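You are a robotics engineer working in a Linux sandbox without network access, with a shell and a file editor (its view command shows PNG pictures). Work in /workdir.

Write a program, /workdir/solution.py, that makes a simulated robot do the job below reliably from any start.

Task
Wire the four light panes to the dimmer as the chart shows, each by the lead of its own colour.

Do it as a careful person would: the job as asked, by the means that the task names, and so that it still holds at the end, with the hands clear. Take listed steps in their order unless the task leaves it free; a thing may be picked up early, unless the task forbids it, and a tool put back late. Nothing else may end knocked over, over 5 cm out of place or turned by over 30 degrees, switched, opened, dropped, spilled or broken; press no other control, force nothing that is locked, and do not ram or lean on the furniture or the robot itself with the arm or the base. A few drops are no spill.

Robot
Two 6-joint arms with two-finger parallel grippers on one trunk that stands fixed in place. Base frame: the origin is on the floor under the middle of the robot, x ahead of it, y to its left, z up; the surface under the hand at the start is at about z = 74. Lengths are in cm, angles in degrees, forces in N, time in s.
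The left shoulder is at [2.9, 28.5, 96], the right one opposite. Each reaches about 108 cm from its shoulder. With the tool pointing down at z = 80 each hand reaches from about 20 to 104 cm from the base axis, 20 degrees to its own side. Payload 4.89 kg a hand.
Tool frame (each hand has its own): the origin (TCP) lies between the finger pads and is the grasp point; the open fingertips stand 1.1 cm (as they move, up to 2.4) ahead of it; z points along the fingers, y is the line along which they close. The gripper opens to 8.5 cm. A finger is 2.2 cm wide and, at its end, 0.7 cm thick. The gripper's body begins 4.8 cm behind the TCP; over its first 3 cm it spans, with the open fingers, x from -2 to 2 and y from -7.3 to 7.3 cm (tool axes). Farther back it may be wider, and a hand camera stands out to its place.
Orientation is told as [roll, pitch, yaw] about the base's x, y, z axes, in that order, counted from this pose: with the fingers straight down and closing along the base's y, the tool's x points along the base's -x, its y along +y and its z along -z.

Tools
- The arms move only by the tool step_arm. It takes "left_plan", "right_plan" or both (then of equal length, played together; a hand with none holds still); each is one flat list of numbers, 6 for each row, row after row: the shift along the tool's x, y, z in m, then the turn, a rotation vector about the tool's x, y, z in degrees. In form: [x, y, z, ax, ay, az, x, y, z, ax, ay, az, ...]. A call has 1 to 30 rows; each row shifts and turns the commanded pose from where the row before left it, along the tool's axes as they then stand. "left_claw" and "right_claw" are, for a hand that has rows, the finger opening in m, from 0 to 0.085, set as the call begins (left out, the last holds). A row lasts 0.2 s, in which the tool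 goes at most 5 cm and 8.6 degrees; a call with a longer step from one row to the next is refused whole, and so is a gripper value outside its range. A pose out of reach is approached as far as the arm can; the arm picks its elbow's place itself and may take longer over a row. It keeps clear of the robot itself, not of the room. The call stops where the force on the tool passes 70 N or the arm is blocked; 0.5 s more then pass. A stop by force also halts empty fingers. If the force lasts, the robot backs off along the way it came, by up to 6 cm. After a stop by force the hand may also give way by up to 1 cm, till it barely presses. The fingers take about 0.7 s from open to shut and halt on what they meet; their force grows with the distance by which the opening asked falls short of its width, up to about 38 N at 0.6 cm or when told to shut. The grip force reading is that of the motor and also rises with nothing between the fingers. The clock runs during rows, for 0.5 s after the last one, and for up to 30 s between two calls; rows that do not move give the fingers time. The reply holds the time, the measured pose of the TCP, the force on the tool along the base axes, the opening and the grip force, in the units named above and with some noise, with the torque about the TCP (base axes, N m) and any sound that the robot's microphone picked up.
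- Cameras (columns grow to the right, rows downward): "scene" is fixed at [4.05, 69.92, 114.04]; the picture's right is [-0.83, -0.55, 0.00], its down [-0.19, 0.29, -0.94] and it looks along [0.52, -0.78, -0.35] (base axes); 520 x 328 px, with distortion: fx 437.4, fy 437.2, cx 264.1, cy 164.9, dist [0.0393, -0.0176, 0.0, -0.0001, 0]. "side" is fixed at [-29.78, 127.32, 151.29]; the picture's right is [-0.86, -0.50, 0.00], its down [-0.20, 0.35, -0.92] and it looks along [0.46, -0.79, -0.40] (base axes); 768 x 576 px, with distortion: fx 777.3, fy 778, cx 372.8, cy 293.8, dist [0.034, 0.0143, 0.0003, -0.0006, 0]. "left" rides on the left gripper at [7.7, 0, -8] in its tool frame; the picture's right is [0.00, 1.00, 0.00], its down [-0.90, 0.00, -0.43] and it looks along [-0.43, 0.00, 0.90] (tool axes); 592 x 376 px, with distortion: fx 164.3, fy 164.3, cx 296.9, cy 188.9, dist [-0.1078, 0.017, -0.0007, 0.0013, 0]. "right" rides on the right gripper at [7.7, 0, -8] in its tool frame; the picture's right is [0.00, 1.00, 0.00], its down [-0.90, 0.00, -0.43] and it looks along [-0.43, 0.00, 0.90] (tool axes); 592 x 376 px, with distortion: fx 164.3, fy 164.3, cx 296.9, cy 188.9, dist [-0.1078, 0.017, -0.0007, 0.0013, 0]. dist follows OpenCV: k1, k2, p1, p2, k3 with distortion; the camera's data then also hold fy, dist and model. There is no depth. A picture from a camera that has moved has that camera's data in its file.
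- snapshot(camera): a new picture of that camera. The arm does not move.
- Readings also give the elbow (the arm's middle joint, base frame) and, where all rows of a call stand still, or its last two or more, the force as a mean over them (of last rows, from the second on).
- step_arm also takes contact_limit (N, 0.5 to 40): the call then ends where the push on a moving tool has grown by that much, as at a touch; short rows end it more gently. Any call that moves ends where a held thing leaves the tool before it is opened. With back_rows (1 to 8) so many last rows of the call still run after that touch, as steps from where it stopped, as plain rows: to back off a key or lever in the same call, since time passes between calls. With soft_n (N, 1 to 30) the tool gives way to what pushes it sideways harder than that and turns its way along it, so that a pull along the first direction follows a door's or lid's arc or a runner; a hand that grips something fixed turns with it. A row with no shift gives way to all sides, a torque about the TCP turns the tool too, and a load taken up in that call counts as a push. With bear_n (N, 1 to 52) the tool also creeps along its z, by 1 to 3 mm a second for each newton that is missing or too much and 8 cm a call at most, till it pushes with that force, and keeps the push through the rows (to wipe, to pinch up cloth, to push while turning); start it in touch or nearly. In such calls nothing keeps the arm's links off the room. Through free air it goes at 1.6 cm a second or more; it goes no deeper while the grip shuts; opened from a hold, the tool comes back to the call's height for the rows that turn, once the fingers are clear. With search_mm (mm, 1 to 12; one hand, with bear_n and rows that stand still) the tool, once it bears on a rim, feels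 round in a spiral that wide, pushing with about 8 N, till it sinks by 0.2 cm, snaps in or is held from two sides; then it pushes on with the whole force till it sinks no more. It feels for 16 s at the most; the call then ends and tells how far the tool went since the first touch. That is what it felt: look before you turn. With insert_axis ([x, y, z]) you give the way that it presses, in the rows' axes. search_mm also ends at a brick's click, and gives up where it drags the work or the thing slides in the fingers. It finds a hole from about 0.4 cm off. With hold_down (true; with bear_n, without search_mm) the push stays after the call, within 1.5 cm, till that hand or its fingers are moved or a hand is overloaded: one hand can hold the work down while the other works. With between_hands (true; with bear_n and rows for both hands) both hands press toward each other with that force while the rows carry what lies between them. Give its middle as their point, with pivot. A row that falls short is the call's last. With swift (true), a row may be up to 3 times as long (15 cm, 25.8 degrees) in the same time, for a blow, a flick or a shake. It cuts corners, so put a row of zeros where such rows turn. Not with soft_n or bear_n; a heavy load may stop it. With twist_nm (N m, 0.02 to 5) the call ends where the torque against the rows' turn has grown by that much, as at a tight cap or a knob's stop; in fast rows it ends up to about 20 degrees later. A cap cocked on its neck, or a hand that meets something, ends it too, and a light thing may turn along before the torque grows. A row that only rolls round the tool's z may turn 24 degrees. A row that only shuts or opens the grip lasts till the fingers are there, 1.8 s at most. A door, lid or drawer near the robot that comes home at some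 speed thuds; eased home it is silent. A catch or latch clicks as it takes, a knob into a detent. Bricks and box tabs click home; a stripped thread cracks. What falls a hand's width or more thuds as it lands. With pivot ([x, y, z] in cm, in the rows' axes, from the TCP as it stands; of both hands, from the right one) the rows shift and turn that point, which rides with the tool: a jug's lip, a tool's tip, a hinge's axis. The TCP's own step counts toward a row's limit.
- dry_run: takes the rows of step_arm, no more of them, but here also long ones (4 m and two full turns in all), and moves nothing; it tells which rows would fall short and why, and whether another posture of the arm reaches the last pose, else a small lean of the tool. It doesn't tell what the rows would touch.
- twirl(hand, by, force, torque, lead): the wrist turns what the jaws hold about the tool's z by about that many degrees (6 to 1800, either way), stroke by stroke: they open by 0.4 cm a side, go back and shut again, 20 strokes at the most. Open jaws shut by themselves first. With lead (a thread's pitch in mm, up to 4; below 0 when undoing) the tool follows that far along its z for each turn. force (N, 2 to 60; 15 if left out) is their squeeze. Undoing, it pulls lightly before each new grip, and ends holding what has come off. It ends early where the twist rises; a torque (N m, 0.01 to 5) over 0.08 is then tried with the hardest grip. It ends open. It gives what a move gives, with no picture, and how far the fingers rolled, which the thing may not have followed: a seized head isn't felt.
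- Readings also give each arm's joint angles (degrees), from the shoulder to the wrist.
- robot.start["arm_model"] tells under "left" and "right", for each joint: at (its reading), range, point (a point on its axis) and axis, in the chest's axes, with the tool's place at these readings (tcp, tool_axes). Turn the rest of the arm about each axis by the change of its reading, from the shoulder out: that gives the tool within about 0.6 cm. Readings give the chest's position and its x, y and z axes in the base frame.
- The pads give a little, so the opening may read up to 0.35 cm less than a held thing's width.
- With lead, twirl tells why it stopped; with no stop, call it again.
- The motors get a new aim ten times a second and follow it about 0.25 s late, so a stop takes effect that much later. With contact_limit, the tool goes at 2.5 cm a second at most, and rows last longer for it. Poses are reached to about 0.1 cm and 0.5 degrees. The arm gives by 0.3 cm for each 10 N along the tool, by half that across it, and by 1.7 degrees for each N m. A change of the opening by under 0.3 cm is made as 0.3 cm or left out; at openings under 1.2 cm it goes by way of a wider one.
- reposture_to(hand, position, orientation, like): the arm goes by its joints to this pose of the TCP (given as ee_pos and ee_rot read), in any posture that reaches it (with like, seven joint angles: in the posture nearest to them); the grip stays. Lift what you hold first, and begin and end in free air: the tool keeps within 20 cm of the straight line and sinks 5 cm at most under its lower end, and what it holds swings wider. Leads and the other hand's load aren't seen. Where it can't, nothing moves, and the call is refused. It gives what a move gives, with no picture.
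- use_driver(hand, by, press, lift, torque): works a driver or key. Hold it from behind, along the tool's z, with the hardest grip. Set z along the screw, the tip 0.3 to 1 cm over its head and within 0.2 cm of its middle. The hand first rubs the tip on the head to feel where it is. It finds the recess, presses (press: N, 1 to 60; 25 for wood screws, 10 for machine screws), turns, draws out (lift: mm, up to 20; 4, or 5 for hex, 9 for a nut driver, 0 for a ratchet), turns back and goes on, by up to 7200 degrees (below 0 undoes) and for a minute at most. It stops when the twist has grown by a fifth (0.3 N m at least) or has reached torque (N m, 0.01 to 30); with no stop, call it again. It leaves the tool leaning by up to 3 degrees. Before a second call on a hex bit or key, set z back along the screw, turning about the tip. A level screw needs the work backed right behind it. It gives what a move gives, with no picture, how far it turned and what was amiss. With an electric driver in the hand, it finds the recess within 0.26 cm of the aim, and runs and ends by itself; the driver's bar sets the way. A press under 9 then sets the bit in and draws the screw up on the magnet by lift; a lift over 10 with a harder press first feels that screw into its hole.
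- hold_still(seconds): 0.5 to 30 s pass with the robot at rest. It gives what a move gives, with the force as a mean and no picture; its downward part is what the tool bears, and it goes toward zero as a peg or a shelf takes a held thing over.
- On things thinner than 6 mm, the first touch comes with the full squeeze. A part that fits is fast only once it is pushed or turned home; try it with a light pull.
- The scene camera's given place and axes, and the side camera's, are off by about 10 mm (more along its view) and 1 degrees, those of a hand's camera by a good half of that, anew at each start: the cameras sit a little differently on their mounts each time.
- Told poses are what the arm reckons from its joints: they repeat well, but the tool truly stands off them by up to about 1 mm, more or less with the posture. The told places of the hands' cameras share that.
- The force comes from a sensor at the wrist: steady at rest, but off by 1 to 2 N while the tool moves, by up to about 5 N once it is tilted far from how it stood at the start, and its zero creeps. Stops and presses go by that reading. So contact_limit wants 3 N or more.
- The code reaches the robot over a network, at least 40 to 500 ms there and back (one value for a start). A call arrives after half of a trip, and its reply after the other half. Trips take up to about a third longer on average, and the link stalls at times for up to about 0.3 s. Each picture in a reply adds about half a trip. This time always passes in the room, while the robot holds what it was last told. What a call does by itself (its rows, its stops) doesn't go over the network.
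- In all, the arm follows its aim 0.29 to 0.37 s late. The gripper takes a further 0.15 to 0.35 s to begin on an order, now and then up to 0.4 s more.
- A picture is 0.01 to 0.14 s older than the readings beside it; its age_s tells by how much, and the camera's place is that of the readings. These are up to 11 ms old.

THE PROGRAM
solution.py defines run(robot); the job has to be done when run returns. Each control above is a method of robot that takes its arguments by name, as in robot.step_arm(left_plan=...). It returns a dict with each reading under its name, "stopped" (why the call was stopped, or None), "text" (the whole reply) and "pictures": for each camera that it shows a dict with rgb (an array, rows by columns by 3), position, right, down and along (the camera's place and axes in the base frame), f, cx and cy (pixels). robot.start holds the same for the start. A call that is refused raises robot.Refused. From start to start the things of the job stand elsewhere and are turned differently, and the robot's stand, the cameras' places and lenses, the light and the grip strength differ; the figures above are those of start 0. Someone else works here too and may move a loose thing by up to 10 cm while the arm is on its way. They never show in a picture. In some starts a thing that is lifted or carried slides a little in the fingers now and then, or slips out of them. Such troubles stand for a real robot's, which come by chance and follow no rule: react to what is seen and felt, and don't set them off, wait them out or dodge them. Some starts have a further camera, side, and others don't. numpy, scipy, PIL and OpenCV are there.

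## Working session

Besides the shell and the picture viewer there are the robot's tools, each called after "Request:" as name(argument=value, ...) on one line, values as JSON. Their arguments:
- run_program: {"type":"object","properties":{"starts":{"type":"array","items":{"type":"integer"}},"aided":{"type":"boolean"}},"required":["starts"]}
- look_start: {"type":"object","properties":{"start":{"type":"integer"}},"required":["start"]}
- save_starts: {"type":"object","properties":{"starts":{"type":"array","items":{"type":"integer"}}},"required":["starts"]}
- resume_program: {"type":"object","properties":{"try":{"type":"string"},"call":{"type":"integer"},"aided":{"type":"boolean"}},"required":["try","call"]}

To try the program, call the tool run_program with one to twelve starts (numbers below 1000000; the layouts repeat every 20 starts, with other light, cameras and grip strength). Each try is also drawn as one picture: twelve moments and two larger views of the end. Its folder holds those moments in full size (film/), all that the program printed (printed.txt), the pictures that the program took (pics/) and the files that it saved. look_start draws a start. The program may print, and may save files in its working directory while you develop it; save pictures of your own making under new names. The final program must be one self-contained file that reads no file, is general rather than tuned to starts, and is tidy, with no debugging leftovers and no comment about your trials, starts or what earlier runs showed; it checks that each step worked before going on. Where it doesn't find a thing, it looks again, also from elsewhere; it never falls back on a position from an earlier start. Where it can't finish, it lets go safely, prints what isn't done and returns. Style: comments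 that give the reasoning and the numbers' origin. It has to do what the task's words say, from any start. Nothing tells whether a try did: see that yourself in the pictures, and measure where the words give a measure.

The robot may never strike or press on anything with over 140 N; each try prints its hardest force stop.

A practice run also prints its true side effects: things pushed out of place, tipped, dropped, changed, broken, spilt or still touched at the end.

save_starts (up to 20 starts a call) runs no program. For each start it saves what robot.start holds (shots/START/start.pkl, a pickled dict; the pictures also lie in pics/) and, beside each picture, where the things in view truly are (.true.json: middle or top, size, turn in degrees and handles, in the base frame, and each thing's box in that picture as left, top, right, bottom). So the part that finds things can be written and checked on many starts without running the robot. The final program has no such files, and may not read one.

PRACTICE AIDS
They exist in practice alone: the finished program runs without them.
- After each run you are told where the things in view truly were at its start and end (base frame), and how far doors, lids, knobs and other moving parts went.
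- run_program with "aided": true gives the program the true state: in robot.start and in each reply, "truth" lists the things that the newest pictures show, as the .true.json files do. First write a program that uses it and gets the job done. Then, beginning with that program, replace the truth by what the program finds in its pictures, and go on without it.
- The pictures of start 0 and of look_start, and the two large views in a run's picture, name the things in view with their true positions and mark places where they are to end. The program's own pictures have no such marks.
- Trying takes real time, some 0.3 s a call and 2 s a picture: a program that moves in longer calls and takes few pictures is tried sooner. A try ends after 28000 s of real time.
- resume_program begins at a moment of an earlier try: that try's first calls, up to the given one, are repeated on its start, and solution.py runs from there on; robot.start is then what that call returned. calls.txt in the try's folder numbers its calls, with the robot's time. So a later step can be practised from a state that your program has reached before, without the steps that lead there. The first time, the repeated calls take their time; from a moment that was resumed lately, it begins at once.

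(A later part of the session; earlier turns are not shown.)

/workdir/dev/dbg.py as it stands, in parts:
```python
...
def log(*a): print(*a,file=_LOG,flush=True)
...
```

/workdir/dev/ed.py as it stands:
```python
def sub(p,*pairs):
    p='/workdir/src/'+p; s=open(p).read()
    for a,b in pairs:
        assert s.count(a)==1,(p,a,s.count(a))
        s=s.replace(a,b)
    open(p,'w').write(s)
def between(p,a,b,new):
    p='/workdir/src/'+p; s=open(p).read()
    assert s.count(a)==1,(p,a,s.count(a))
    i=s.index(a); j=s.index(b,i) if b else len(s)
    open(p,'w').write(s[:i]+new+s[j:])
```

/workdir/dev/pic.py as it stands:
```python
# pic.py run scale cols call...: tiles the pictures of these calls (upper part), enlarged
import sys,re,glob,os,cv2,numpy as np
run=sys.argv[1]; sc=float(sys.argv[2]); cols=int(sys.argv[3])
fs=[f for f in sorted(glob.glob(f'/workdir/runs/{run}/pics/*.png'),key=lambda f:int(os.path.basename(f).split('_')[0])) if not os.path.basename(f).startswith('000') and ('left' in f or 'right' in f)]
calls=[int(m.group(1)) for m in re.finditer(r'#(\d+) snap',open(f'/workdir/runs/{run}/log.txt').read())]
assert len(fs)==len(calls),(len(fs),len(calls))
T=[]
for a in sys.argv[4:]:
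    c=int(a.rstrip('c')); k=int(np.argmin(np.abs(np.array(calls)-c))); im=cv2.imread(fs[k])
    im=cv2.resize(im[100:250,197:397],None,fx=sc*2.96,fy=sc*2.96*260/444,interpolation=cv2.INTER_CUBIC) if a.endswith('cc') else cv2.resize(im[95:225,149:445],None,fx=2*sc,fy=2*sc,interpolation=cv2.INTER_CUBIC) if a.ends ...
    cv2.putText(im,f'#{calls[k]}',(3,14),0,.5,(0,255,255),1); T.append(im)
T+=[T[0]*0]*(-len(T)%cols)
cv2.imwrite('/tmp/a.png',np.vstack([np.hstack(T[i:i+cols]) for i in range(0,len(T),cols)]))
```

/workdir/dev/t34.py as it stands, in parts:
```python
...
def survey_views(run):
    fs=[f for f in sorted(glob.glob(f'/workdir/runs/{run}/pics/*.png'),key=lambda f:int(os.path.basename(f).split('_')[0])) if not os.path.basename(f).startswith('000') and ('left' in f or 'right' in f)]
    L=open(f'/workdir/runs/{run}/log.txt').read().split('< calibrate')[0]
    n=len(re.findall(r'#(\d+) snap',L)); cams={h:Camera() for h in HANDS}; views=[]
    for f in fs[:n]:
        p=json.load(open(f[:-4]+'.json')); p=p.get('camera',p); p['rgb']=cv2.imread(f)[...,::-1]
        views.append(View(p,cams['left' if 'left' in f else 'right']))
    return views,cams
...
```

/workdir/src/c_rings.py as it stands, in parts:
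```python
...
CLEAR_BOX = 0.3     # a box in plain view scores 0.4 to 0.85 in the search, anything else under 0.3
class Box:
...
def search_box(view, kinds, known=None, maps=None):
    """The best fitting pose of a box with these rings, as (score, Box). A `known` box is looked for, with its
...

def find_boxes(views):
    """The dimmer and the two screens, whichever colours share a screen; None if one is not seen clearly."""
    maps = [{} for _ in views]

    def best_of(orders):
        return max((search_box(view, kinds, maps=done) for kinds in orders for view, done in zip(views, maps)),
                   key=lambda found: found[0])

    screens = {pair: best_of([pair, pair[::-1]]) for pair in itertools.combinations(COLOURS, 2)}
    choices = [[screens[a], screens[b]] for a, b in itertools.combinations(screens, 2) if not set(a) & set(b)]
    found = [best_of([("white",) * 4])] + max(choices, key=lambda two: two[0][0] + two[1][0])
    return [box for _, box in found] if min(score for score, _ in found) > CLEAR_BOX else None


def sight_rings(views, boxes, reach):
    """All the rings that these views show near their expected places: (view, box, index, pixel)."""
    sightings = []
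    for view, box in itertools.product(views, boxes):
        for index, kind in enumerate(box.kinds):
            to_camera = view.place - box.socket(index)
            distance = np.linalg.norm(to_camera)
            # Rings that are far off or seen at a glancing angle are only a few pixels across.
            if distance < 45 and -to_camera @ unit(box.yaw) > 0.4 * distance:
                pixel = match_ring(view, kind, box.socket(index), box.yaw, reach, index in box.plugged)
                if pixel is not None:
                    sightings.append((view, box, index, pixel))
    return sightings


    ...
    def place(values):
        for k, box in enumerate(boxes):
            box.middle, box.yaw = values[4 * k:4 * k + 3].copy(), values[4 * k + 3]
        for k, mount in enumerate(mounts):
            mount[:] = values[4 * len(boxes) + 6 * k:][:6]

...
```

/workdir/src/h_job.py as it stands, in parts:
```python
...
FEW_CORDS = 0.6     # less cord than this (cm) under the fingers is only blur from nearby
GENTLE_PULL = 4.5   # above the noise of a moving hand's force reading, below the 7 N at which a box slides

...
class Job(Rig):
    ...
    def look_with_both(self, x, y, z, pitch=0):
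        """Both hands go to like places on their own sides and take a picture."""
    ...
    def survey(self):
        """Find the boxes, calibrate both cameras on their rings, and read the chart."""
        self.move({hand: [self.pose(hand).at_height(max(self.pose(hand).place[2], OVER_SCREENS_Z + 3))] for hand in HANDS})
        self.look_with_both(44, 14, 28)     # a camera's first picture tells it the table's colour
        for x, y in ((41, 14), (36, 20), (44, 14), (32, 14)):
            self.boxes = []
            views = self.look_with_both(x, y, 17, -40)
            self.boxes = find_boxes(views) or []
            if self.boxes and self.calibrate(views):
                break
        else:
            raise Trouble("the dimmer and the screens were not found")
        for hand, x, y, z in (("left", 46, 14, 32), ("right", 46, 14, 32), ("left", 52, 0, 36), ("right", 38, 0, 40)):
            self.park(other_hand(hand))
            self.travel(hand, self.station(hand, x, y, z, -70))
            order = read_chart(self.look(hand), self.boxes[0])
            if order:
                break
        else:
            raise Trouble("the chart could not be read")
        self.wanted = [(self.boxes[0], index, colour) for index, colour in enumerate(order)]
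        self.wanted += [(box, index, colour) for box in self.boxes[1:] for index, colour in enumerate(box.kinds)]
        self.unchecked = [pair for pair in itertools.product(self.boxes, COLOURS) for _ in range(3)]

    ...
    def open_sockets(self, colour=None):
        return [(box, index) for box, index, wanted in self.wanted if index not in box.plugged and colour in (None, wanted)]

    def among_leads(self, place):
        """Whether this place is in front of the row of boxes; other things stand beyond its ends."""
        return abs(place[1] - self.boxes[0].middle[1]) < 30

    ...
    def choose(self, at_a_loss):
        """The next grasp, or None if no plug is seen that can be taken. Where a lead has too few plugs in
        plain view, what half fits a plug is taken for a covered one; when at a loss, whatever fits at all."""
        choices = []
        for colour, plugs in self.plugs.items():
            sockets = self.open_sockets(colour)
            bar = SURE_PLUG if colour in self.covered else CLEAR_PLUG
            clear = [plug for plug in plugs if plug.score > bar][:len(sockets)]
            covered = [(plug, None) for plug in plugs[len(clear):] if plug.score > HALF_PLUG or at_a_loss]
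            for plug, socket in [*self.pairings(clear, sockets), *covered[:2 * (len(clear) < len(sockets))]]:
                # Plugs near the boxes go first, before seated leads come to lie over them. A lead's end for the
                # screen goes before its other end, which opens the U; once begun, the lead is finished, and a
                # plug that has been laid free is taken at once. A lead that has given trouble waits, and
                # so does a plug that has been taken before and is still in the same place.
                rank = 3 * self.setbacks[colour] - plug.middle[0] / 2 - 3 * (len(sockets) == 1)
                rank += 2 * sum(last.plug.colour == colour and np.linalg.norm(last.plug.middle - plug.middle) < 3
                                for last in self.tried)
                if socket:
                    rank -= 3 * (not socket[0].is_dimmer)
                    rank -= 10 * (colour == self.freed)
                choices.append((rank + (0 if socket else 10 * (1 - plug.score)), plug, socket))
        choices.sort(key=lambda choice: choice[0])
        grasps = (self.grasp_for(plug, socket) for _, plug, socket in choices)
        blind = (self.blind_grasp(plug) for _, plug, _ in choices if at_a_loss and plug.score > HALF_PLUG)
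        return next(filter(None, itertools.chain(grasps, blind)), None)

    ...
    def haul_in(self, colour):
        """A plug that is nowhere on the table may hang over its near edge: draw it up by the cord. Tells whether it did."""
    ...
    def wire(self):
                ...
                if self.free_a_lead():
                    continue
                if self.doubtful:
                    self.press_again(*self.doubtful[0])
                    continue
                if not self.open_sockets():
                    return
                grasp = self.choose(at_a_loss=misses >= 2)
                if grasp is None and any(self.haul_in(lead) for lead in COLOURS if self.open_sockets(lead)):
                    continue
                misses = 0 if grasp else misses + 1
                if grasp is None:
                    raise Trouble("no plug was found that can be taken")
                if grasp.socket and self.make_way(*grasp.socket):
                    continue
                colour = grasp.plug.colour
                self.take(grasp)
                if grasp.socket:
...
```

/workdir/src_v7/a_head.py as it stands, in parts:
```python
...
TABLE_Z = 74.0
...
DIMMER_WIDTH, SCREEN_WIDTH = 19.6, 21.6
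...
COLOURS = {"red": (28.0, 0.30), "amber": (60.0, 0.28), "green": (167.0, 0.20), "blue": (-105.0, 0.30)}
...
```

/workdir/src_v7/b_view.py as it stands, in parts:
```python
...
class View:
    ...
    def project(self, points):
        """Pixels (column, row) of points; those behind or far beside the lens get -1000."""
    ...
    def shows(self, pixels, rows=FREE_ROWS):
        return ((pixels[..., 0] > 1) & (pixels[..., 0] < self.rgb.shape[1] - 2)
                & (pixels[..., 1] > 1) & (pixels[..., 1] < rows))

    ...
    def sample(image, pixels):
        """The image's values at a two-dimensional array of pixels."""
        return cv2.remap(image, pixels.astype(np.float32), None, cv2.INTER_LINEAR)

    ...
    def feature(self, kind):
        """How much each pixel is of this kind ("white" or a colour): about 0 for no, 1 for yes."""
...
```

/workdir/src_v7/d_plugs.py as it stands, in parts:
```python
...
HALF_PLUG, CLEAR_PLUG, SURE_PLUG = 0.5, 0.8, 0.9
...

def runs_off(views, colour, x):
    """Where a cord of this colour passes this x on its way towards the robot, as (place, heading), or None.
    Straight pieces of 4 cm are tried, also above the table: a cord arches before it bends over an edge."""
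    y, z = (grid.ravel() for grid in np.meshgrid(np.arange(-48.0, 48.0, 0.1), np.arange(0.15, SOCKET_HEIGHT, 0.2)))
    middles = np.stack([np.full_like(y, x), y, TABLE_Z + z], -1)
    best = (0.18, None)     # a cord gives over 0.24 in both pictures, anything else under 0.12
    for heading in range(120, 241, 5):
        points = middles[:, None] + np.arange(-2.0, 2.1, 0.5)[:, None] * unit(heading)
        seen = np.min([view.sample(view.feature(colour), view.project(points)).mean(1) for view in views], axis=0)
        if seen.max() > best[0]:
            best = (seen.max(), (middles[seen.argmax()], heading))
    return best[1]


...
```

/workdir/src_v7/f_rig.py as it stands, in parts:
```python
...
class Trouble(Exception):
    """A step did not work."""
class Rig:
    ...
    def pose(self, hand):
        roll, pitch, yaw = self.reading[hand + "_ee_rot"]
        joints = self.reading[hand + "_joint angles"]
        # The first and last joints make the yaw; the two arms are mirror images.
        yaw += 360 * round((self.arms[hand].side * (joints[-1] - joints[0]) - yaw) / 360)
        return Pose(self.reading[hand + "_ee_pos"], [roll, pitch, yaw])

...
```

View /workdir/runs/048_start240/film.png

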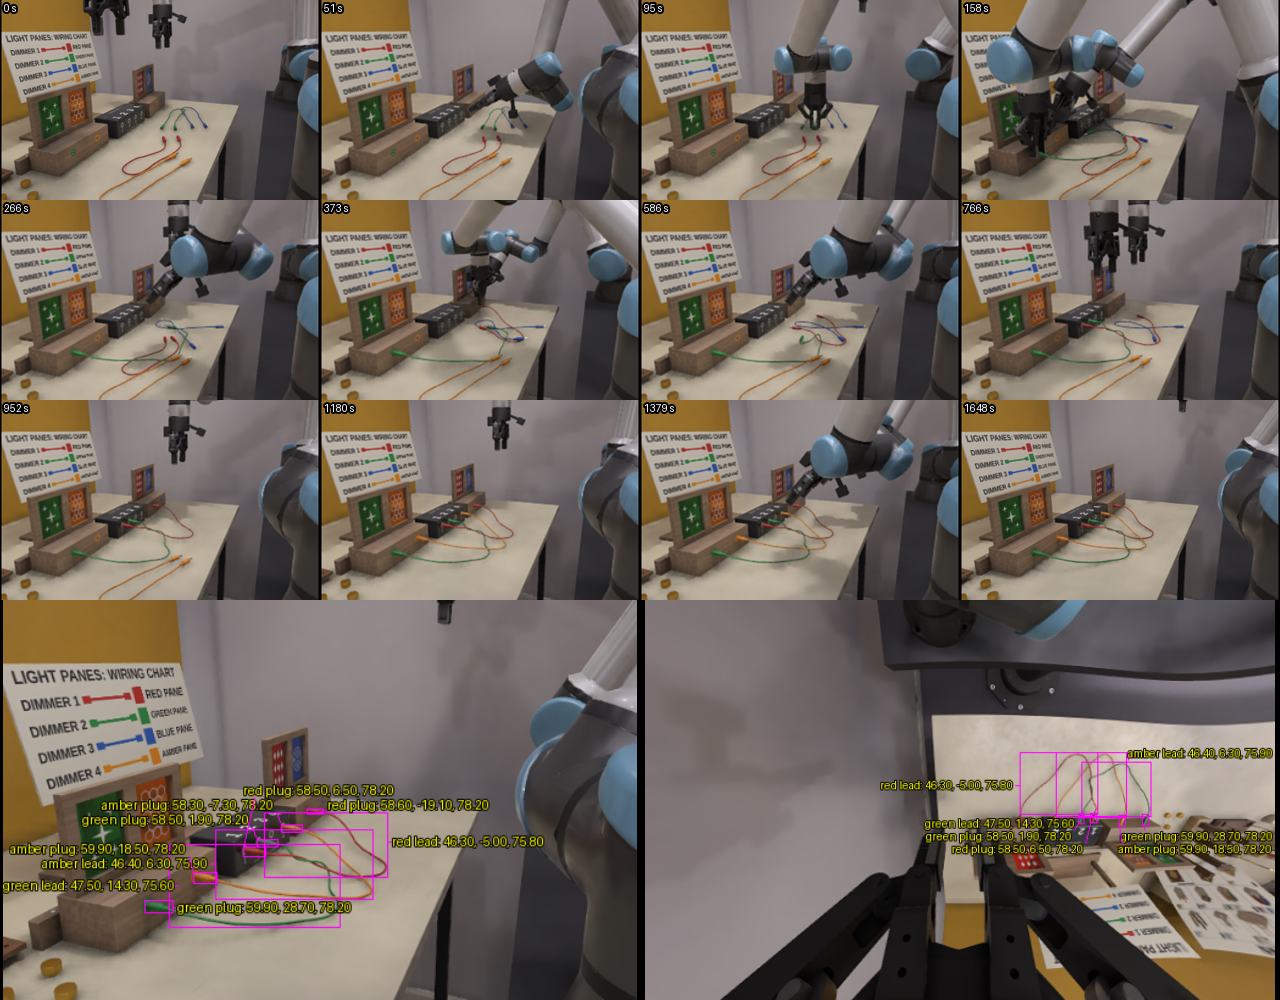

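```bash
cd /workdir && sed -n 556,602p runs/048_start240/log.txt | cut -c1-170; python dev/pic.py 048_start240 1.4 2 405 406 421 422 426 437
```

```text
  #404 snap left
  #405 snap right
< pairings ((Plug(amber [34.41,16.82,74.55] h-110 s0.97) white 3) (Plug(amber [37.74,15.92,74.55] h-118 s0.96) green 1))
< pairings ((Plug(blue [38.89,-2.46,74.55] h100 s0.97) red 1) (Plug(blue [30.71,-13.12,74.55] h-156 s0.99) white 2))
< grasp_for Grasp(right blue [45.95,-8.00] h16 s0.97 to=None [38.59,-10.10,76.47] [0,0,16] o2.2 CORD) Plug(blue [38.89,-2.46,74.55] h100 s0.97)
< choose Grasp(right blue [45.95,-8.00] h16 s0.97 to=None [38.59,-10.10,76.47] [0,0,16] o2.2 CORD) 
> take (Grasp(right blue [45.95,-8.00] h16 s0.97 to=None [38.59,-10.10,76.47] [0,0,16] o2.2 CORD))
  #406 t857/844 L 11r [36.00,37.97,118.04] [-0.2,0.0,-0.1] F[-1.0,-0.7,0.4] g2.16 {'left_claw': 0.022} 
  #407 t859/845 R 6r [38.59,-10.08,85.01] [0.0,-0.1,15.8] F[0.3,0.9,0.2] g2.21 {'right_claw': 0.022} 
  #408 t863/847 R 3r [38.53,-10.09,77.26] [0.0,0.0,15.7] F[0.2,0.7,0.4] g2.21 {'cl': 6} 
  #409 t865/847 R 4r [38.57,-10.15,76.44] [0.0,0.0,16.3] F[0.0,0.8,0.3] g2.21 {'cl': 4} 
  #410 t866/849 R 1r [38.57,-10.16,76.44] [0.0,0.0,16.2] F[-0.1,0.7,0.2] g0.24 {'right_claw': 0.0} 
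> put_down ()
  #411 t880/869 R 15r [34.54,-20.17,77.71] [0.1,0.4,16.2] F[0.3,1.1,0.1] g0.24 {'cl': 4.5} 
  #412 t882/871 R 6r [34.62,-20.10,76.63] [0.1,-0.1,16.2] F[-0.4,1.0,0.6] g0.24 {'cl': 4} 
  #413 t883/873 R 1r [34.62,-20.10,76.63] [0.1,-0.1,16.2] F[0.1,1.0,0.3] g2.23 {'right_claw': 0.022} 
  #414 t885/874 R 3r [34.57,-20.14,84.95] [0.2,-0.1,16.2] F[-0.1,0.5,-0.1] g2.23  
> look_over ((47 14 24))
  #415 t889/878 R 11r [43.57,-14.45,91.03] [-0.3,-40.3,0.1] F[0.3,-0.5,0.1] g8.52 {'right_claw': 0.085} 
  #416 t892/879 L 12r [43.64,13.65,90.95] [0.1,-39.6,0.1] F[-2.1,1.5,0.8] g8.52 {'left_claw': 0.085} 
  #417 snap left
  #418 snap right
< follow_box True Box(white [59.59,-0.47,78.27] -0.8 [1, 0])
< follow_box True Box(red [59.83,-24.17,78.27] 2.9 [0])
< follow_box True Box(green [61.01,23.56,78.27] 0.8 [0])
  #419 t896/882 R 8r [47.04,-14.48,97.99] [-0.1,0.1,0.1] F[0.4,0.9,0.1] g8.52 {'right_claw': 0.085} 
  #420 t899/883 L 7r [46.93,13.52,97.97] [0.2,-0.3,0.0] F[-1.0,-0.1,0.0] g8.52 {'left_claw': 0.085} 
  #421 snap left
  #422 snap right
< pairings ((Plug(amber [34.42,16.83,74.55] h-110 s0.97) white 3) (Plug(amber [37.75,15.90,74.55] h-118 s0.96) green 1))
< pairings ((Plug(blue [38.95,-2.69,74.55] h90 s0.96) white 2))
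< grasp_for Grasp(right blue [38.87,-2.95] h83 s0.96 to=None [37.51,-13.51,76.47] [0,0,83] o2.2 CORD) Plug(blue [38.95,-2.69,74.55] h90 s0.96)
< choose Grasp(right blue [38.87,-2.95] h83 s0.96 to=None [37.51,-13.51,76.47] [0,0,83] o2.2 CORD) 
> take (Grasp(right blue [38.87,-2.95] h83 s0.96 to=None [37.51,-13.51,76.47] [0,0,83] o2.2 CORD))
  #423 t904/888 L 11r [35.96,38.04,117.88] [0.0,-0.1,-0.1] F[-0.6,-1.1,0.5] g2.16 {'left_claw': 0.022} 
  #424 t908/889 R 13r [37.49,-13.47,85.00] [0.3,-0.2,82.7] F[0.0,1.1,0.0] g2.23 {'right_claw': 0.022} 
  #425 t912/891 R 3r [37.52,-13.46,77.24] [-0.2,0.1,82.7] F[0.5,1.0,0.1] g2.23 {'cl': 6} 
  #426 t914/891 R 4r [37.56,-13.50,76.51] [-0.2,0.1,82.7] F[0.1,1.0,0.2] g2.23 {'cl': 4} 
  #427 t915/892 R 1r [37.57,-13.51,76.50] [0.0,-0.4,82.7] F[0.2,0.9,0.2] g0.24 {'right_claw': 0.0} 
> put_down ()
  #428 t927/911 R 14r [31.48,-19.51,77.70] [0.2,0.2,82.7] F[0.2,1.0,1.0] g0.24 {'cl': 4.5} 
  #429 t929/913 R 6r [31.61,-19.51,76.59] [-0.2,0.0,82.6] F[0.2,1.2,0.5] g0.24 {'cl': 4} 
  #430 t931/915 R 1r [31.61,-19.50,76.59] [-0.2,0.0,82.6] F[0.2,1.0,0.5] g2.23 {'right_claw': 0.022} 
  #431 t932/916 R 3r [31.58,-19.51,85.03] [-0.3,-0.1,82.6] F[0.5,0.8,-0.3] g2.23  
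> look_over ((47 14 24))
  #432 t937/919 R 18r [43.66,-14.43,90.92] [-0.4,-39.8,0.1] F[0.3,-0.8,0.1] g8.52 {'right_claw': 0.085}  heard: thud, thud
  #433 t940/920 L 12r [43.66,13.49,91.10] [-0.1,-40.1,0.3] F[-1.4,0.6,0.3] g8.52 {'left_claw': 0.085} 
```

View /tmp/a.png

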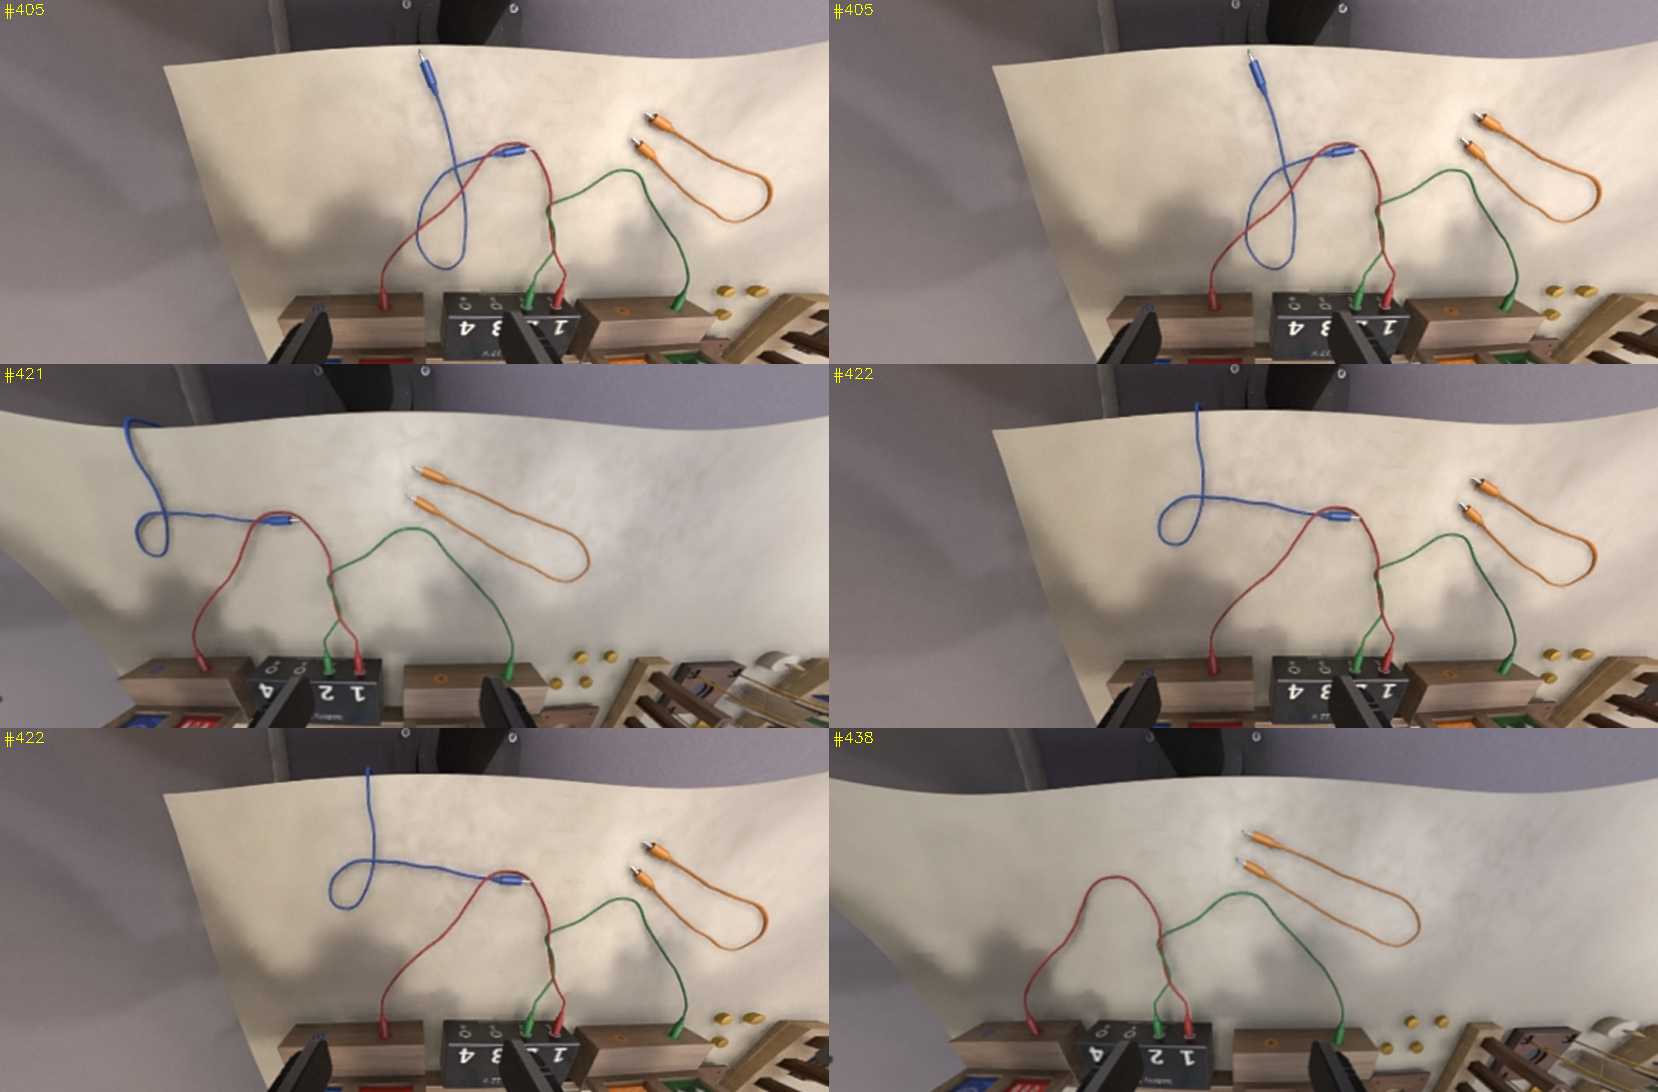

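```bash
cd /workdir && cat > dev/t36.py <<'E'
import sys
exec(open('/workdir/dev/t34.py').read().split("if __name__=='__main__':\n  for run")[0])
xs=np.arange(44.0,14.0,-0.25)
for run in [os.path.basename(r) for r in sorted(glob.glob('/workdir/runs/04[278]_*'))]:
    views,cams=survey_views(run); out=[]
    for v in views[:2]:
        for lo,hi in((-20,0),(0,20)):
            x,y=np.meshgrid(xs,np.arange(lo,hi,.5),indexing='ij'); px=v.project(np.stack([x,y,x*0+74],-1))
            p=np.median(v.sample(v.feature('white'),px),axis=1); k=np.argmax(p[:-4]-p[4:])+2
            out.append(f'{xs[k]:.1f} {p[:k-3].min():.2f}/{p[k+4]:.2f}')
    m=re.search(r'follow_box True Box\(white \[([\d.]+)',open(f'/workdir/runs/{run}/log.txt').read())
    print(run[-3:],m and m.group(1),*out,sep=' | ')
E
python dev/t36.py; grep -n "nearest" src/*.py
```

```text
200 | 59.64 | 26.5 0.84/0.25 | 26.5 0.85/0.22 | 28.2 0.89/0.23 | 28.2 0.85/0.43
201 | 55.44 | 23.2 0.51/0.23 | 23.2 0.93/0.21 | 22.5 0.48/0.18 | 16.8 0.51/0.00
202 | 52.90 | 22.5 0.85/0.24 | 22.8 0.59/0.22 | 23.5 0.90/0.21 | 17.2 0.56/0.00
203 | 53.99 | 21.8 0.56/0.24 | 22.0 0.75/0.22 | 21.8 0.77/0.20 | 16.8 0.51/0.00
204 | 56.07 | 22.0 0.86/0.26 | 22.0 0.96/0.23 | 23.0 0.91/0.20 | 17.0 0.54/0.00
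205 | 56.55 | 21.5 0.83/0.25 | 21.5 0.98/0.23 | 22.2 0.89/0.19 | 16.8 0.52/0.00
206 | 57.77 | 27.2 0.88/0.25 | 27.2 0.75/0.23 | 27.5 0.92/0.22 | 27.5 0.78/0.44
207 | 54.75 | 22.0 0.55/0.23 | 22.0 1.00/0.21 | 21.0 0.53/0.20 | 16.2 0.51/0.00
208 | 54.76 | 21.8 0.84/0.24 | 22.2 0.96/0.21 | 22.2 0.89/0.21 | 16.8 0.51/0.00
209 | 55.22 | 21.8 0.49/0.24 | 21.8 0.85/0.22 | 22.2 0.50/0.18 | 16.2 0.54/0.00
210 | 54.88 | 22.0 0.76/0.23 | 21.8 0.89/0.21 | 22.8 0.81/0.19 | 17.0 0.50/0.00
214 | 60.19 | 28.0 0.82/0.23 | 28.0 0.72/0.25 | 27.5 0.89/0.21 | 27.2 0.70/0.45
220 | 59.60 | 27.8 0.85/0.24 | 27.5 0.88/0.24 | 26.5 0.87/0.21 | 16.2 0.49/0.00
226 | 57.79 | 26.8 0.88/0.24 | 26.5 0.64/0.22 | 27.5 0.92/0.21 | 27.8 0.67/0.47
228 | 54.81 | 23.2 0.82/0.23 | 23.2 0.98/0.21 | 22.0 0.88/0.20 | 16.5 0.51/0.00
231 | 55.23 | 23.0 0.78/0.24 | 22.8 0.98/0.21 | 23.0 0.83/0.20 | 16.5 0.56/0.00
232 | 53.48 | 22.0 0.82/0.24 | 22.2 0.98/0.22 | 23.5 0.87/0.20 | 17.2 0.56/0.00
233 | 55.13 | 22.8 0.48/0.25 | 22.8 0.81/0.22 | 24.0 0.52/0.21 | 17.8 0.59/0.00
234 | 60.19 | 28.0 0.85/0.23 | 28.2 0.62/0.23 | 27.8 0.90/0.22 | 27.8 0.72/0.45
235 | 54.08 | 20.2 0.88/0.28 | 20.5 0.59/0.25 | 23.0 0.91/0.19 | 16.8 0.54/0.00
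236 | 58.81 | 28.2 0.53/0.25 | 28.2 1.02/0.24 | 28.8 0.61/0.22 | 29.0 1.01/0.42
237 | 54.83 | 22.5 0.83/0.24 | 22.5 0.96/0.22 | 24.0 0.88/0.20 | 17.8 0.56/0.05
238 | 54.95 | 22.0 0.59/0.23 | 22.0 0.92/0.21 | 21.0 0.66/0.21 | 17.0 0.53/0.00
239 | 54.37 | 22.8 0.58/0.24 | 22.8 1.00/0.22 | 23.0 0.54/0.21 | 16.5 0.55/0.00
240 | 59.59 | 27.2 0.85/0.24 | 27.2 0.84/0.24 | 26.8 0.87/0.22 | 16.8 0.45/0.00
241 | 55.33 | 23.0 0.54/0.25 | 22.8 0.89/0.23 | 23.0 0.55/0.21 | 17.0 0.52/0.00
242 | 52.98 | 21.8 0.89/0.26 | 22.0 0.62/0.22 | 22.0 0.91/0.21 | 16.8 0.53/0.00
243 | 53.99 | 22.2 0.72/0.24 | 22.2 0.78/0.21 | 21.5 0.63/0.20 | 16.2 0.56/0.00
244 | 56.03 | 23.0 0.88/0.23 | 23.0 0.97/0.21 | 23.2 0.92/0.19 | 17.0 0.53/0.00
245 | 56.49 | 22.0 0.82/0.25 | 21.8 0.98/0.22 | 23.8 0.86/0.20 | 18.0 0.58/0.12
246 | None | 27.5 0.90/0.24 | 27.5 0.75/0.24 | 27.2 0.93/0.22 | 27.0 0.76/0.47
247 | 54.73 | 23.5 0.53/0.24 | 24.0 1.01/0.22 | 23.8 0.47/0.19 | 17.0 0.52/0.00
248 | 54.72 | 22.5 0.81/0.23 | 22.5 0.95/0.21 | 22.5 0.86/0.19 | 16.8 0.48/0.00
249 | 55.21 | 22.5 0.58/0.24 | 23.0 0.84/0.21 | 21.2 0.62/0.19 | 16.5 0.52/0.00
250 | 54.89 | 22.2 0.69/0.24 | 22.2 0.90/0.22 | 23.0 0.82/0.20 | 17.0 0.54/0.00
254 | 60.22 | 27.2 0.85/0.23 | 27.5 0.63/0.23 | 27.0 0.92/0.20 | 27.2 0.66/0.44
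src/h_job.py:44:        self.nearest = np.inf   # the least x at which a plug has been seen: the table reaches that far
src/h_job.py:152:            self.nearest = min([self.nearest] + [plug.middle[0] for plug in plugs if plug.score > CLEAR_PLUG])
src/h_job.py:243:            if follows and clear > 10 and plug.middle[0] > self.nearest and self.among_leads(plug.middle) \
src/h_job.py:329:            if self.gap(hand) > grasp.gaps[0] / 2 and spot.place[0] > min(self.nearest, grasp.pose.place[0]) - 2:
src/h_job.py:341:        found = runs_off(self.views[2:], colour, self.nearest + 1)
```

```bash
cd /workdir && sed -n 196,290p runs/048_start240/log.txt | grep -v "^<\|snap right" | cut -c1-120 | sed -n 14,90p | awk 'NR<30 || NR%4==0'
```

```text
  #147 t323/302 L 1r [54.59,-17.80,86.19] [-0.1,-22.7,4.4] F[-0.8,0.9,0.0] g1.08 {'cl': 4.5}  rF[7,-1,46]
  #148 t324/304 L 2r [54.97,-18.45,85.80] [0.2,-14.8,4.6] F[-1.2,0.9,0.4] g1.03 {'cl': 4.5}  rF[8,-1,46]
  #149 t325/305 L 1r [55.29,-19.01,85.45] [-0.2,-7.4,5.2] F[-0.7,0.7,-0.3] g1.03 {'cl': 4.5}  rF[7,-1,46]
  #150 t326/307 L 1r [55.57,-19.58,84.98] [0.2,-0.2,4.4] F[-0.8,0.3,0.5] g1.03 {'cl': 4.5}  rF[8,-1,46]
  #151 t329/311 L 3r [55.64,-19.64,80.15] [0.0,0.2,4.9] F[-0.3,0.2,-0.1] g1.03 {'cl': 4.5}  rF[7,-1,46]
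  #152 t330/313 L 1r [55.85,-19.61,80.22] [0.0,0.2,4.9] F[-0.1,0.5,-0.5] g1.03 {'cl': 12}  rF[7,-1,46]
  #153 t333/317 L 14r [56.64,-19.54,80.17] [0.2,0.2,5.0] F[-3.2,-0.8,0.2] g1.03 {'cl': 11} STOP row 12 (left hand): limi
  #154 t335/319 L 3r [55.83,-19.57,80.24] [-0.2,-0.4,4.9] F[-0.8,-0.3,0.0] g1.03   rF[7,-1,46]
  #155 t336/320 L 1r [56.00,-19.56,80.39] [0.1,0.2,4.9] F[-0.8,0.3,-0.2] g1.03 {'cl': 12}  rF[7,-1,46]
  #156 t339/323 L 13r [56.78,-19.47,80.48] [0.3,0.0,5.2] F[-1.4,1.4,0.6] g1.03 {'cl': 11} STOP row 12 (left hand): limit
  #157 t340/325 L 3r [55.98,-19.57,80.48] [0.2,0.0,5.1] F[0.2,-1.0,-0.6] g1.03   rF[7,-1,46]
  #158 t341/327 L 2r [55.47,-19.57,79.72] [-0.2,-13.9,4.8] F[-0.6,0.1,-0.1] g1.03 {'cl': 12}  rF[8,-0,46]
  #159 t344/331 L 14r [56.16,-19.54,79.66] [0.1,-13.8,4.7] F[-3.5,2.0,1.5] g1.03 {'cl': 11} STOP row 11 (left hand): lim
  #160 t346/332 L 2r [55.54,-19.57,79.67] [0.1,-13.9,4.7] F[0.2,0.5,-0.2] g1.03   rF[7,-1,46]
  #161 t347/334 L 2r [55.90,-19.62,79.84] [-0.1,-0.2,4.7] F[-1.0,-0.4,-0.6] g1.03 {'cl': 12}  rF[7,-1,45]
  #162 t348/336 L 2r [56.00,-19.58,79.97] [-0.1,-0.3,4.7] F[0.0,0.1,-0.4] g1.03 {'cl': 8}  rF[7,-1,46]
  #163 t351/340 L 13r [56.65,-19.47,79.86] [-0.1,0.7,5.2] F[-3.4,0.2,-0.8] g1.03 {'cl': 11} STOP row 11 (left hand): lim
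  #164 t352/342 L 2r [55.96,-19.53,79.91] [0.0,0.2,5.2] F[0.3,0.4,0.3] g1.03   rF[6,-1,46]
  #165 t353/343 L 1r [55.78,-19.67,80.01] [0.0,-7.0,4.8] F[-0.9,1.1,0.0] g1.03 {'cl': 12}  rF[7,-1,46]
  #166 t356/348 L 13r [56.37,-19.54,79.97] [0.1,-6.9,4.8] F[-3.6,1.3,0.4] g1.03 {'cl': 11} STOP row 10 (left hand): limi
  #167 t357/350 L 2r [55.74,-19.54,79.95] [0.0,-7.1,4.8] F[-0.8,-0.2,0.1] g1.03   rF[7,-1,46]
  #168 t358/352 L 1r [55.92,-19.37,80.27] [0.1,-0.1,4.7] F[-0.9,-0.4,-0.2] g1.03 {'cl': 12}  rF[7,-1,46]
  #169 t362/357 L 14r [56.61,-19.32,80.26] [0.1,0.1,4.7] F[-3.5,0.5,0.7] g1.03 {'cl': 11} STOP row 12 (left hand): limit
  #170 t363/358 L 2r [55.96,-19.36,80.33] [0.0,0.1,4.6] F[-0.5,-0.3,0.2] g1.03   rF[6,-1,46]
  #171 t364/360 L 2r [55.89,-19.81,80.01] [0.0,0.1,5.1] F[-0.9,0.7,-0.2] g1.03 {'cl': 12}  rF[7,-1,46]
  #172 t367/363 L 14r [56.69,-19.76,80.01] [0.2,0.7,5.2] F[-4.0,1.0,0.5] g1.03 {'cl': 11} STOP row 11 (left hand): limit
  #173 t368/365 L 2r [56.01,-19.81,80.02] [-0.1,0.0,5.2] F[-1.3,-0.1,-0.3] g1.03   rF[6,-1,46]
  #174 t369/366 L 1r [55.94,-19.84,80.29] [-0.2,0.0,4.7] F[-0.7,-1.0,0.5] g1.03 {'cl': 12}  rF[6,-1,46]
  #175 t373/369 L 14r [56.64,-19.77,80.29] [0.2,0.6,4.7] F[-3.2,0.8,0.0] g1.03 {'cl': 11} STOP row 13 (left hand): limit
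  #178 t378/377 L 13r [56.62,-19.25,79.95] [0.0,0.5,4.6] F[-1.8,-1.0,0.1] g1.03 {'cl': 11} STOP row 11 (left hand): limi
  #182 t385/388 L 3r [55.40,-19.40,79.82] [0.0,-13.9,4.8] F[-0.5,0.3,-0.6] g1.03   rF[6,-1,46]
  #186 t392/397 L 2r [55.88,-19.56,79.62] [0.2,0.2,4.7] F[-0.5,0.4,1.1] g1.03 {'cl': 12}  rF[5,-1,47]
  #190 t401/408 L 14r [56.67,-19.51,80.60] [0.4,0.4,4.8] F[-1.8,1.1,-2.0] g1.03 {'cl': 11} STOP row 13 (left hand): limi
> push_home (Box(red [59.80,-24.36,78.25] 4.8 []) 0 0.00)
  #197 t413/422 L 3r [56.45,-19.41,79.84] [0.3,-13.8,5.0] F[-17.8,-0.9,3.1] g1.03   rF[6,-1,46]
  #201 t419/429 L 3r [56.51,-19.46,79.83] [0.2,-14.1,6.3] F[-16.2,0.6,1.0] g1.03   rF[7,-1,45]
  #205 t426/436 L 5r [56.51,-19.24,79.83] [-0.1,-14.4,2.5] F[-16.2,-1.6,-0.8] g1.03   rF[6,-1,46]
  #209 t434/446 L 7r [56.42,-19.35,79.50] [-0.2,-20.8,4.9] F[-19.3,-0.4,1.9] g1.03   rF[7,-0,46]
  #213 t442/455 L 8r [56.90,-19.31,80.05] [0.3,-10.9,4.7] F[-21.3,-1.1,1.7] g1.03   rF[8,-0,46]
  #217 t450/463 L 6r [56.86,-19.36,79.71] [-0.3,-20.8,5.2] F[-18.6,-2.1,3.1] g1.03   rF[9,0,46]
! TROUBLE in push_home : the plug did not latch
```

```bash
cd /workdir && PYTHONPATH=dev python - <<'E'
from ed import *
between('c_rings.py','def find_boxes(views):','def sight_rings(','''def find_boxes(views):
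    """The dimmer and the two screens, whichever colours share a screen; None if one is not seen clearly."""
    maps = [{} for _ in views]

    def clear_fits(orders):
        fits = (search_box(view, kinds, maps=done) for kinds in orders for view, done in zip(views, maps))
        return [(score, box) for score, box in fits if score > CLEAR_BOX]

    # From afar a red ring half passes for amber and a blue one for green; but two screens do not stand in one place.
    screens = [(score + other_score, box, other) for (score, box), (other_score, other)
               in itertools.combinations(clear_fits(itertools.permutations(COLOURS, 2)), 2)
               if not set(box.kinds) & set(other.kinds) and np.linalg.norm(box.middle - other.middle) > SCREEN_WIDTH / 2]
    dimmers = clear_fits([("white",) * 4])
    if not (dimmers and screens):
        return None
    return [box for fits in (dimmers, screens) for box in max(fits, key=lambda fit: fit[0])[1:]]


''')
sub('d_plugs.py',('''def runs_off(views, colour, x):''','''def near_edge(views):
    """The x of the table's near edge, where these pictures from above turn dark all along a line. If they
    show no such line, the table reaches at least as far as they do."""
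    xs, ys = np.arange(44.0, 10.0, -0.25), np.arange(-25.0, 25.0, 0.5)
    edges = []
    for view in views:
        pixels = view.project(np.stack(np.meshgrid(xs, ys, [TABLE_Z], indexing="ij"), -1)[:, :, 0])
        light = view.sample(view.feature("white"), pixels)[view.shows(pixels).all(1)]
        # Within 1.5 cm the light falls by over 0.3 at the edge, and by under 0.1 at a shadow's rim.
        fall = np.median(light[:-6] - light[6:], axis=1)
        edges.append(xs[view.shows(pixels).all(1)][fall.argmax() + 3 if fall.max() > 0.2 else -1])
    return float(np.mean(edges))


def runs_off(views, colour, x):'''))
E
cat > dev/t36.py <<'E'
import sys
exec(open('/workdir/dev/t34.py').read().split("if __name__=='__main__':\n  for run")[0])
xs, ys = np.arange(44.0, 10.0, -0.25), np.arange(-25.0, 25.0, 0.5)
for run in [os.path.basename(r) for r in sorted(glob.glob('/workdir/runs/04[278]_*'))]:
    views,cams=survey_views(run); out=[]
    for view in views[:2]:
        pixels = view.project(np.stack(np.meshgrid(xs, ys, [TABLE_Z], indexing="ij"), -1)[:, :, 0])
        ok=view.shows(pixels).all(1); light = view.sample(view.feature("white"), pixels)[ok]
        fall = np.median(light[:-6] - light[6:], axis=1); k=fall.argmax()
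        out.append(f'{xs[ok][0]:.0f}-{xs[ok][-1]:.0f} {xs[ok][k+3]:.1f} {fall.max():.2f}/{fall[:k-8].max():.2f}')
    print(run[-3:],round(near_edge(views[:2]),1),*out,sep=' | ',end='\n' if int(run[-1])%2 else '    ')
E
python dev/t36.py
```

```text
200 | 27.6 | 44-18 26.8 0.74/0.01 | 44-18 28.5 0.66/0.01    201 | 22.8 | 44-18 23.0 0.72/0.03 | 44-18 22.5 0.63/0.02
202 | 23.4 | 44-18 23.0 0.73/0.09 | 44-18 23.8 0.63/0.08    203 | 22.1 | 44-18 22.2 0.73/0.02 | 44-18 22.0 0.65/0.04
204 | 22.8 | 44-18 22.2 0.73/0.01 | 44-18 23.2 0.63/0.01    205 | 22.0 | 44-18 21.8 0.72/0.01 | 44-18 22.2 0.58/0.02
206 | 27.5 | 44-18 27.2 0.72/0.03 | 44-18 27.8 0.66/0.03    207 | 21.8 | 44-18 22.2 0.71/0.09 | 44-18 21.2 0.64/0.16
208 | 22.4 | 44-18 22.2 0.73/0.01 | 44-18 22.5 0.65/0.01    209 | 22.1 | 44-18 22.2 0.70/0.02 | 44-18 22.0 0.56/0.04
210 | 22.2 | 44-18 22.2 0.71/0.03 | 44-18 22.2 0.67/0.02    214 | 27.6 | 44-18 27.8 0.74/0.09 | 44-18 27.5 0.66/0.08    220 | 27.1 | 44-18 27.5 0.72/0.01 | 44-18 26.8 0.64/0.01    226 | 27.5 | 44-18 27.0 0.75/0.01 | 44-18 28.0 0.67/0.02    228 | 22.9 | 44-18 23.5 0.73/0.01 | 44-18 22.2 0.66/0.01    231 | 22.8 | 44-18 23.2 0.71/0.00 | 44-18 22.2 0.61/0.01
232 | 23.0 | 44-18 22.5 0.71/0.02 | 44-18 23.5 0.63/0.03    233 | 22.9 | 44-18 22.5 0.74/0.02 | 44-18 23.2 0.69/0.02
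234 | 27.9 | 44-18 27.8 0.76/0.07 | 44-18 28.0 0.68/0.08    235 | 22.0 | 44-18 20.8 0.70/0.02 | 44-18 23.2 0.63/0.02
236 | 28.8 | 44-18 28.5 0.69/0.01 | 44-18 29.0 0.66/0.01    237 | 23.5 | 44-18 22.8 0.71/0.01 | 44-18 24.2 0.67/0.02
238 | 21.8 | 44-18 22.2 0.70/0.03 | 44-18 21.2 0.63/0.04    239 | 22.8 | 44-18 23.2 0.67/0.02 | 44-18 22.2 0.60/0.02
240 | 27.5 | 44-18 27.8 0.72/0.01 | 44-18 27.2 0.66/0.02    241 | 22.9 | 44-18 22.5 0.71/0.05 | 44-18 23.2 0.63/0.03
242 | 22.4 | 44-18 22.2 0.74/0.14 | 44-18 22.5 0.66/0.07    243 | 22.1 | 44-18 22.5 0.73/0.04 | 44-18 21.8 0.63/0.04
244 | 23.4 | 44-18 23.2 0.74/0.00 | 44-18 23.5 0.67/0.01    245 | 23.1 | 44-18 22.2 0.71/0.01 | 44-18 24.0 0.57/0.02
246 | 27.5 | 44-18 27.5 0.74/0.01 | 44-18 27.5 0.67/0.02    247 | 23.5 | 44-18 23.2 0.74/0.07 | 44-18 23.8 0.65/0.07
248 | 22.8 | 44-18 22.8 0.74/0.00 | 44-18 22.8 0.67/0.01    249 | 22.1 | 44-18 22.5 0.70/0.02 | 44-18 21.8 0.61/0.03
250 | 23.0 | 44-18 22.8 0.68/0.02 | 44-18 23.2 0.64/0.02    254 | 27.4 | 44-18 27.2 0.75/0.13 | 44-18 27.5 0.67/0.07    
```

```bash
cd /workdir && PYTHONPATH=dev python - <<'E'
from ed import *
between('d_plugs.py','def near_edge(views):','def runs_off(','''def near_edge(view):
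    """The x of the table's near edge, where this picture from above turns dark all along a line.
    If it shows no such line, the table reaches at least as far as the picture does."""
    x, y = np.meshgrid(np.arange(44.0, 10.0, -0.25), np.arange(-25.0, 25.0, 0.5), indexing="ij")
    pixels = view.project(np.stack([x, y, np.full_like(x, TABLE_Z)], -1))
    shown = view.shows(pixels).all(1)
    light = view.sample(view.feature("white"), pixels)[shown]
    # Within 1.5 cm the light falls by over 0.5 at the edge, and by under 0.2 at a shadow's rim.
    fall = np.median(light[:-6] - light[6:], axis=1)
    return x[shown, 0][fall.argmax() + 3 if fall.max() > 0.3 else -1]


''')
sub('h_job.py',
("        self.nearest = np.inf   # the least x at which a plug has been seen: the table reaches that far\n",
 "        self.edge = None        # the x of the table's near edge\n"),
("""        self.look_with_both(44, 14, 28)     # a camera's first picture tells it the table's colour
        for x, y in ((41, 14), (36, 20), (44, 14), (32, 14)):
            self.boxes = []
            views = self.look_with_both(x, y, 17, -40)
""","""        from_above = self.look_with_both(44, 14, 28)    # a camera's first picture tells it the table's colour
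        for x, y in ((41, 12), (36, 16), (44, 9), (32, 12)):
            self.boxes = []
            # A screen's rings are faint from the side, so the hands also look from farther out.
            views = self.look_with_both(x, y + 16, 17, -40) + self.look_with_both(x, y, 17, -40)
"""),
("""            raise Trouble("the dimmer and the screens were not found")
""","""            raise Trouble("the dimmer and the screens were not found")
        self.edge = np.mean([near_edge(view) for view in from_above])
"""),
("""            self.nearest = min([self.nearest] + [plug.middle[0] for plug in plugs if plug.score > CLEAR_PLUG])
""",""),
("""        choices = []
        for dx, dy, turn in itertools.product(""","""        # A cord is stiff enough to push a plug ahead of it, so all of the lead may come as much nearer to the edge as the hand.
        spare = min(plug.middle[0] for plug in [grasp.plug, *self.plugs[colour]]) - self.edge - EDGE_MARGIN
        choices = []
        for dx, dy, turn in itertools.product("""),
("""            if follows and clear > 10 and plug.middle[0] > self.nearest and self.among_leads(plug.middle) \\
""","""            stays_on = plug.middle[0] > self.edge + EDGE_MARGIN and -shift[0] < max(spare, 0.5)
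            if follows and clear > 10 and stays_on and self.among_leads(plug.middle) \\
"""),
("spot.place[0] > min(self.nearest, grasp.pose.place[0]) - 2:","spot.place[0] > min(self.edge + EDGE_MARGIN, grasp.pose.place[0] - 1):"),
("""        found = runs_off(self.views[2:], colour, self.nearest + 1)
""","""        missing = len(self.open_sockets(colour)) > sum(plug.score > HALF_PLUG for plug in self.plugs[colour])
        found = runs_off(self.views[2:], colour, self.edge + EDGE_MARGIN) if missing else None
"""),
("""                if grasp is None and any(self.haul_in(lead) for lead in COLOURS if self.open_sockets(lead)):
""","""                # A lead that hangs over the edge may slide off if it is only moved about.
                if not (grasp and grasp.socket) and any(map(self.haul_in, COLOURS)):
"""),
("GENTLE_PULL = 4.5 ","EDGE_MARGIN = 4.0   # a plug's middle from the table's edge: its length to the pin's tip, and the edge's doubt\nGENTLE_PULL = 4.5 "),
)
E
dev/mk.sh dev/dbg.py; grep -n "nearest" src/*.py; awk 'length>125{print FILENAME": "FNR": "length}' src/*.py; cat dev/mkw7.py
```

```text
src/h_job.py: 235: 128
# mkw7.py run:call ... -> dev/w7.py, a resume harness with the job's state at these calls
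import sys,pickle,re,numpy as np
C=[]
for a in sys.argv[1:]:
    run,call=a.split(':'); call=int(call)
    L=pickle.load(open(f'/workdir/runs/{run}/looks.pkl','rb'))
    k=min(range(len(L)),key=lambda k:abs(L[k][0][0][1]-call)); vs,bs,_=L[k]
    t=float([l for l in open(f'/workdir/runs/{run}/calls.txt') if l.split()[0]==str(call)][0].split()[1])
    near=min((c[0] for _,_,T in L[:k+1] for n,c in T if 'plug' in n and 74<c[2]<75),default=33.)
    C.append((t,[(v[2].tolist(),v[3].tolist()) for v in vs[:2]],[(b[0],b[1].tolist(),float(b[2]),b[3]) for b in bs],near))
open('/workdir/dev/w7.py','w').write(f'''
CASES={C!r}
def _run(robot):
    J=Job(robot)
    _,cams,bs,J.nearest=min(CASES,key=lambda c:abs(c[0]-robot.start['t']))
    for h,(m,w) in zip(HANDS,cams): J.cameras[h].mount[:]=m; J.cameras[h].white=np.array(w,np.float32)
    for k,m,y,p in bs: J.boxes.append(Box(k,m,y)); J.boxes[-1].plugged=p
    J.wanted=[(J.boxes[0],i,c) for i,c in enumerate(('red','green','blue','amber'))]+[(b,i,c) for b in J.boxes[1:] for i,c in enumerate(b.kinds)]
    try: J.wire()
    except Trouble as t: print('Giving up:',t)
    J.stand_clear(); J.report()
''')
```

```bash
cd /workdir && PYTHONPATH=dev python - <<'E'
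from ed import *
sub('h_job.py',
("""        # A cord is stiff enough to push a plug ahead of it, so all of the lead may come as much nearer to the edge as the hand.
        spare = min(plug.middle[0] for plug in [grasp.plug, *self.plugs[colour]]) - self.edge - EDGE_MARGIN
""","""        # A held cord is stiff enough to push the lead's other plug ahead of it, and over the edge.
        pushed = [plug.middle[0] for plug in self.plugs[colour] if grasp.by_cord]
        spare = max(min(pushed, default=np.inf) - self.edge - EDGE_MARGIN, 0.5)
"""),
("and -shift[0] < max(spare, 0.5)","and -shift[0] < spare"))
E
sed -i "s/    near=min(.*/    near=27.5 if bs[0][1][0]>57.3 else 22.5/; s/J.nearest=/J.edge=/" dev/mkw7.py
python dev/mkw7.py 048_start240:414 && dev/mk.sh dev/dbg.py dev/w7.py; grep -n "#39[5-9]" runs/048_start240/log.txt | cut -c1-100
```

```text
543:  #395 t834/831 L 4r [57.89,-19.10,82.62] [-0.1,-1.0,2.5] F[-0.8,0.0,0.0] g2.23   rF[8,-1,45]
544:  #396 t836/832 R 3r [61.39,-29.83,85.61] [-8.0,-32.6,59.8] F[0.6,-0.2,0.4] g0.0  
545:  #397 t837/833 L 1r [54.95,-19.28,84.88] [-0.1,-1.0,2.5] F[-1.2,-0.4,-0.2] g2.23  
547:  #398 t840/834 L 12r [43.64,13.51,91.22] [0.4,-39.6,-0.2] F[-1.2,1.4,0.5] g8.52 {'left_claw': 0
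548:  #399 t843/835 R 12r [43.58,-14.51,91.13] [0.2,-40.2,-0.2] F[0.2,-0.4,0.6] g8.47 {'right_claw':
```

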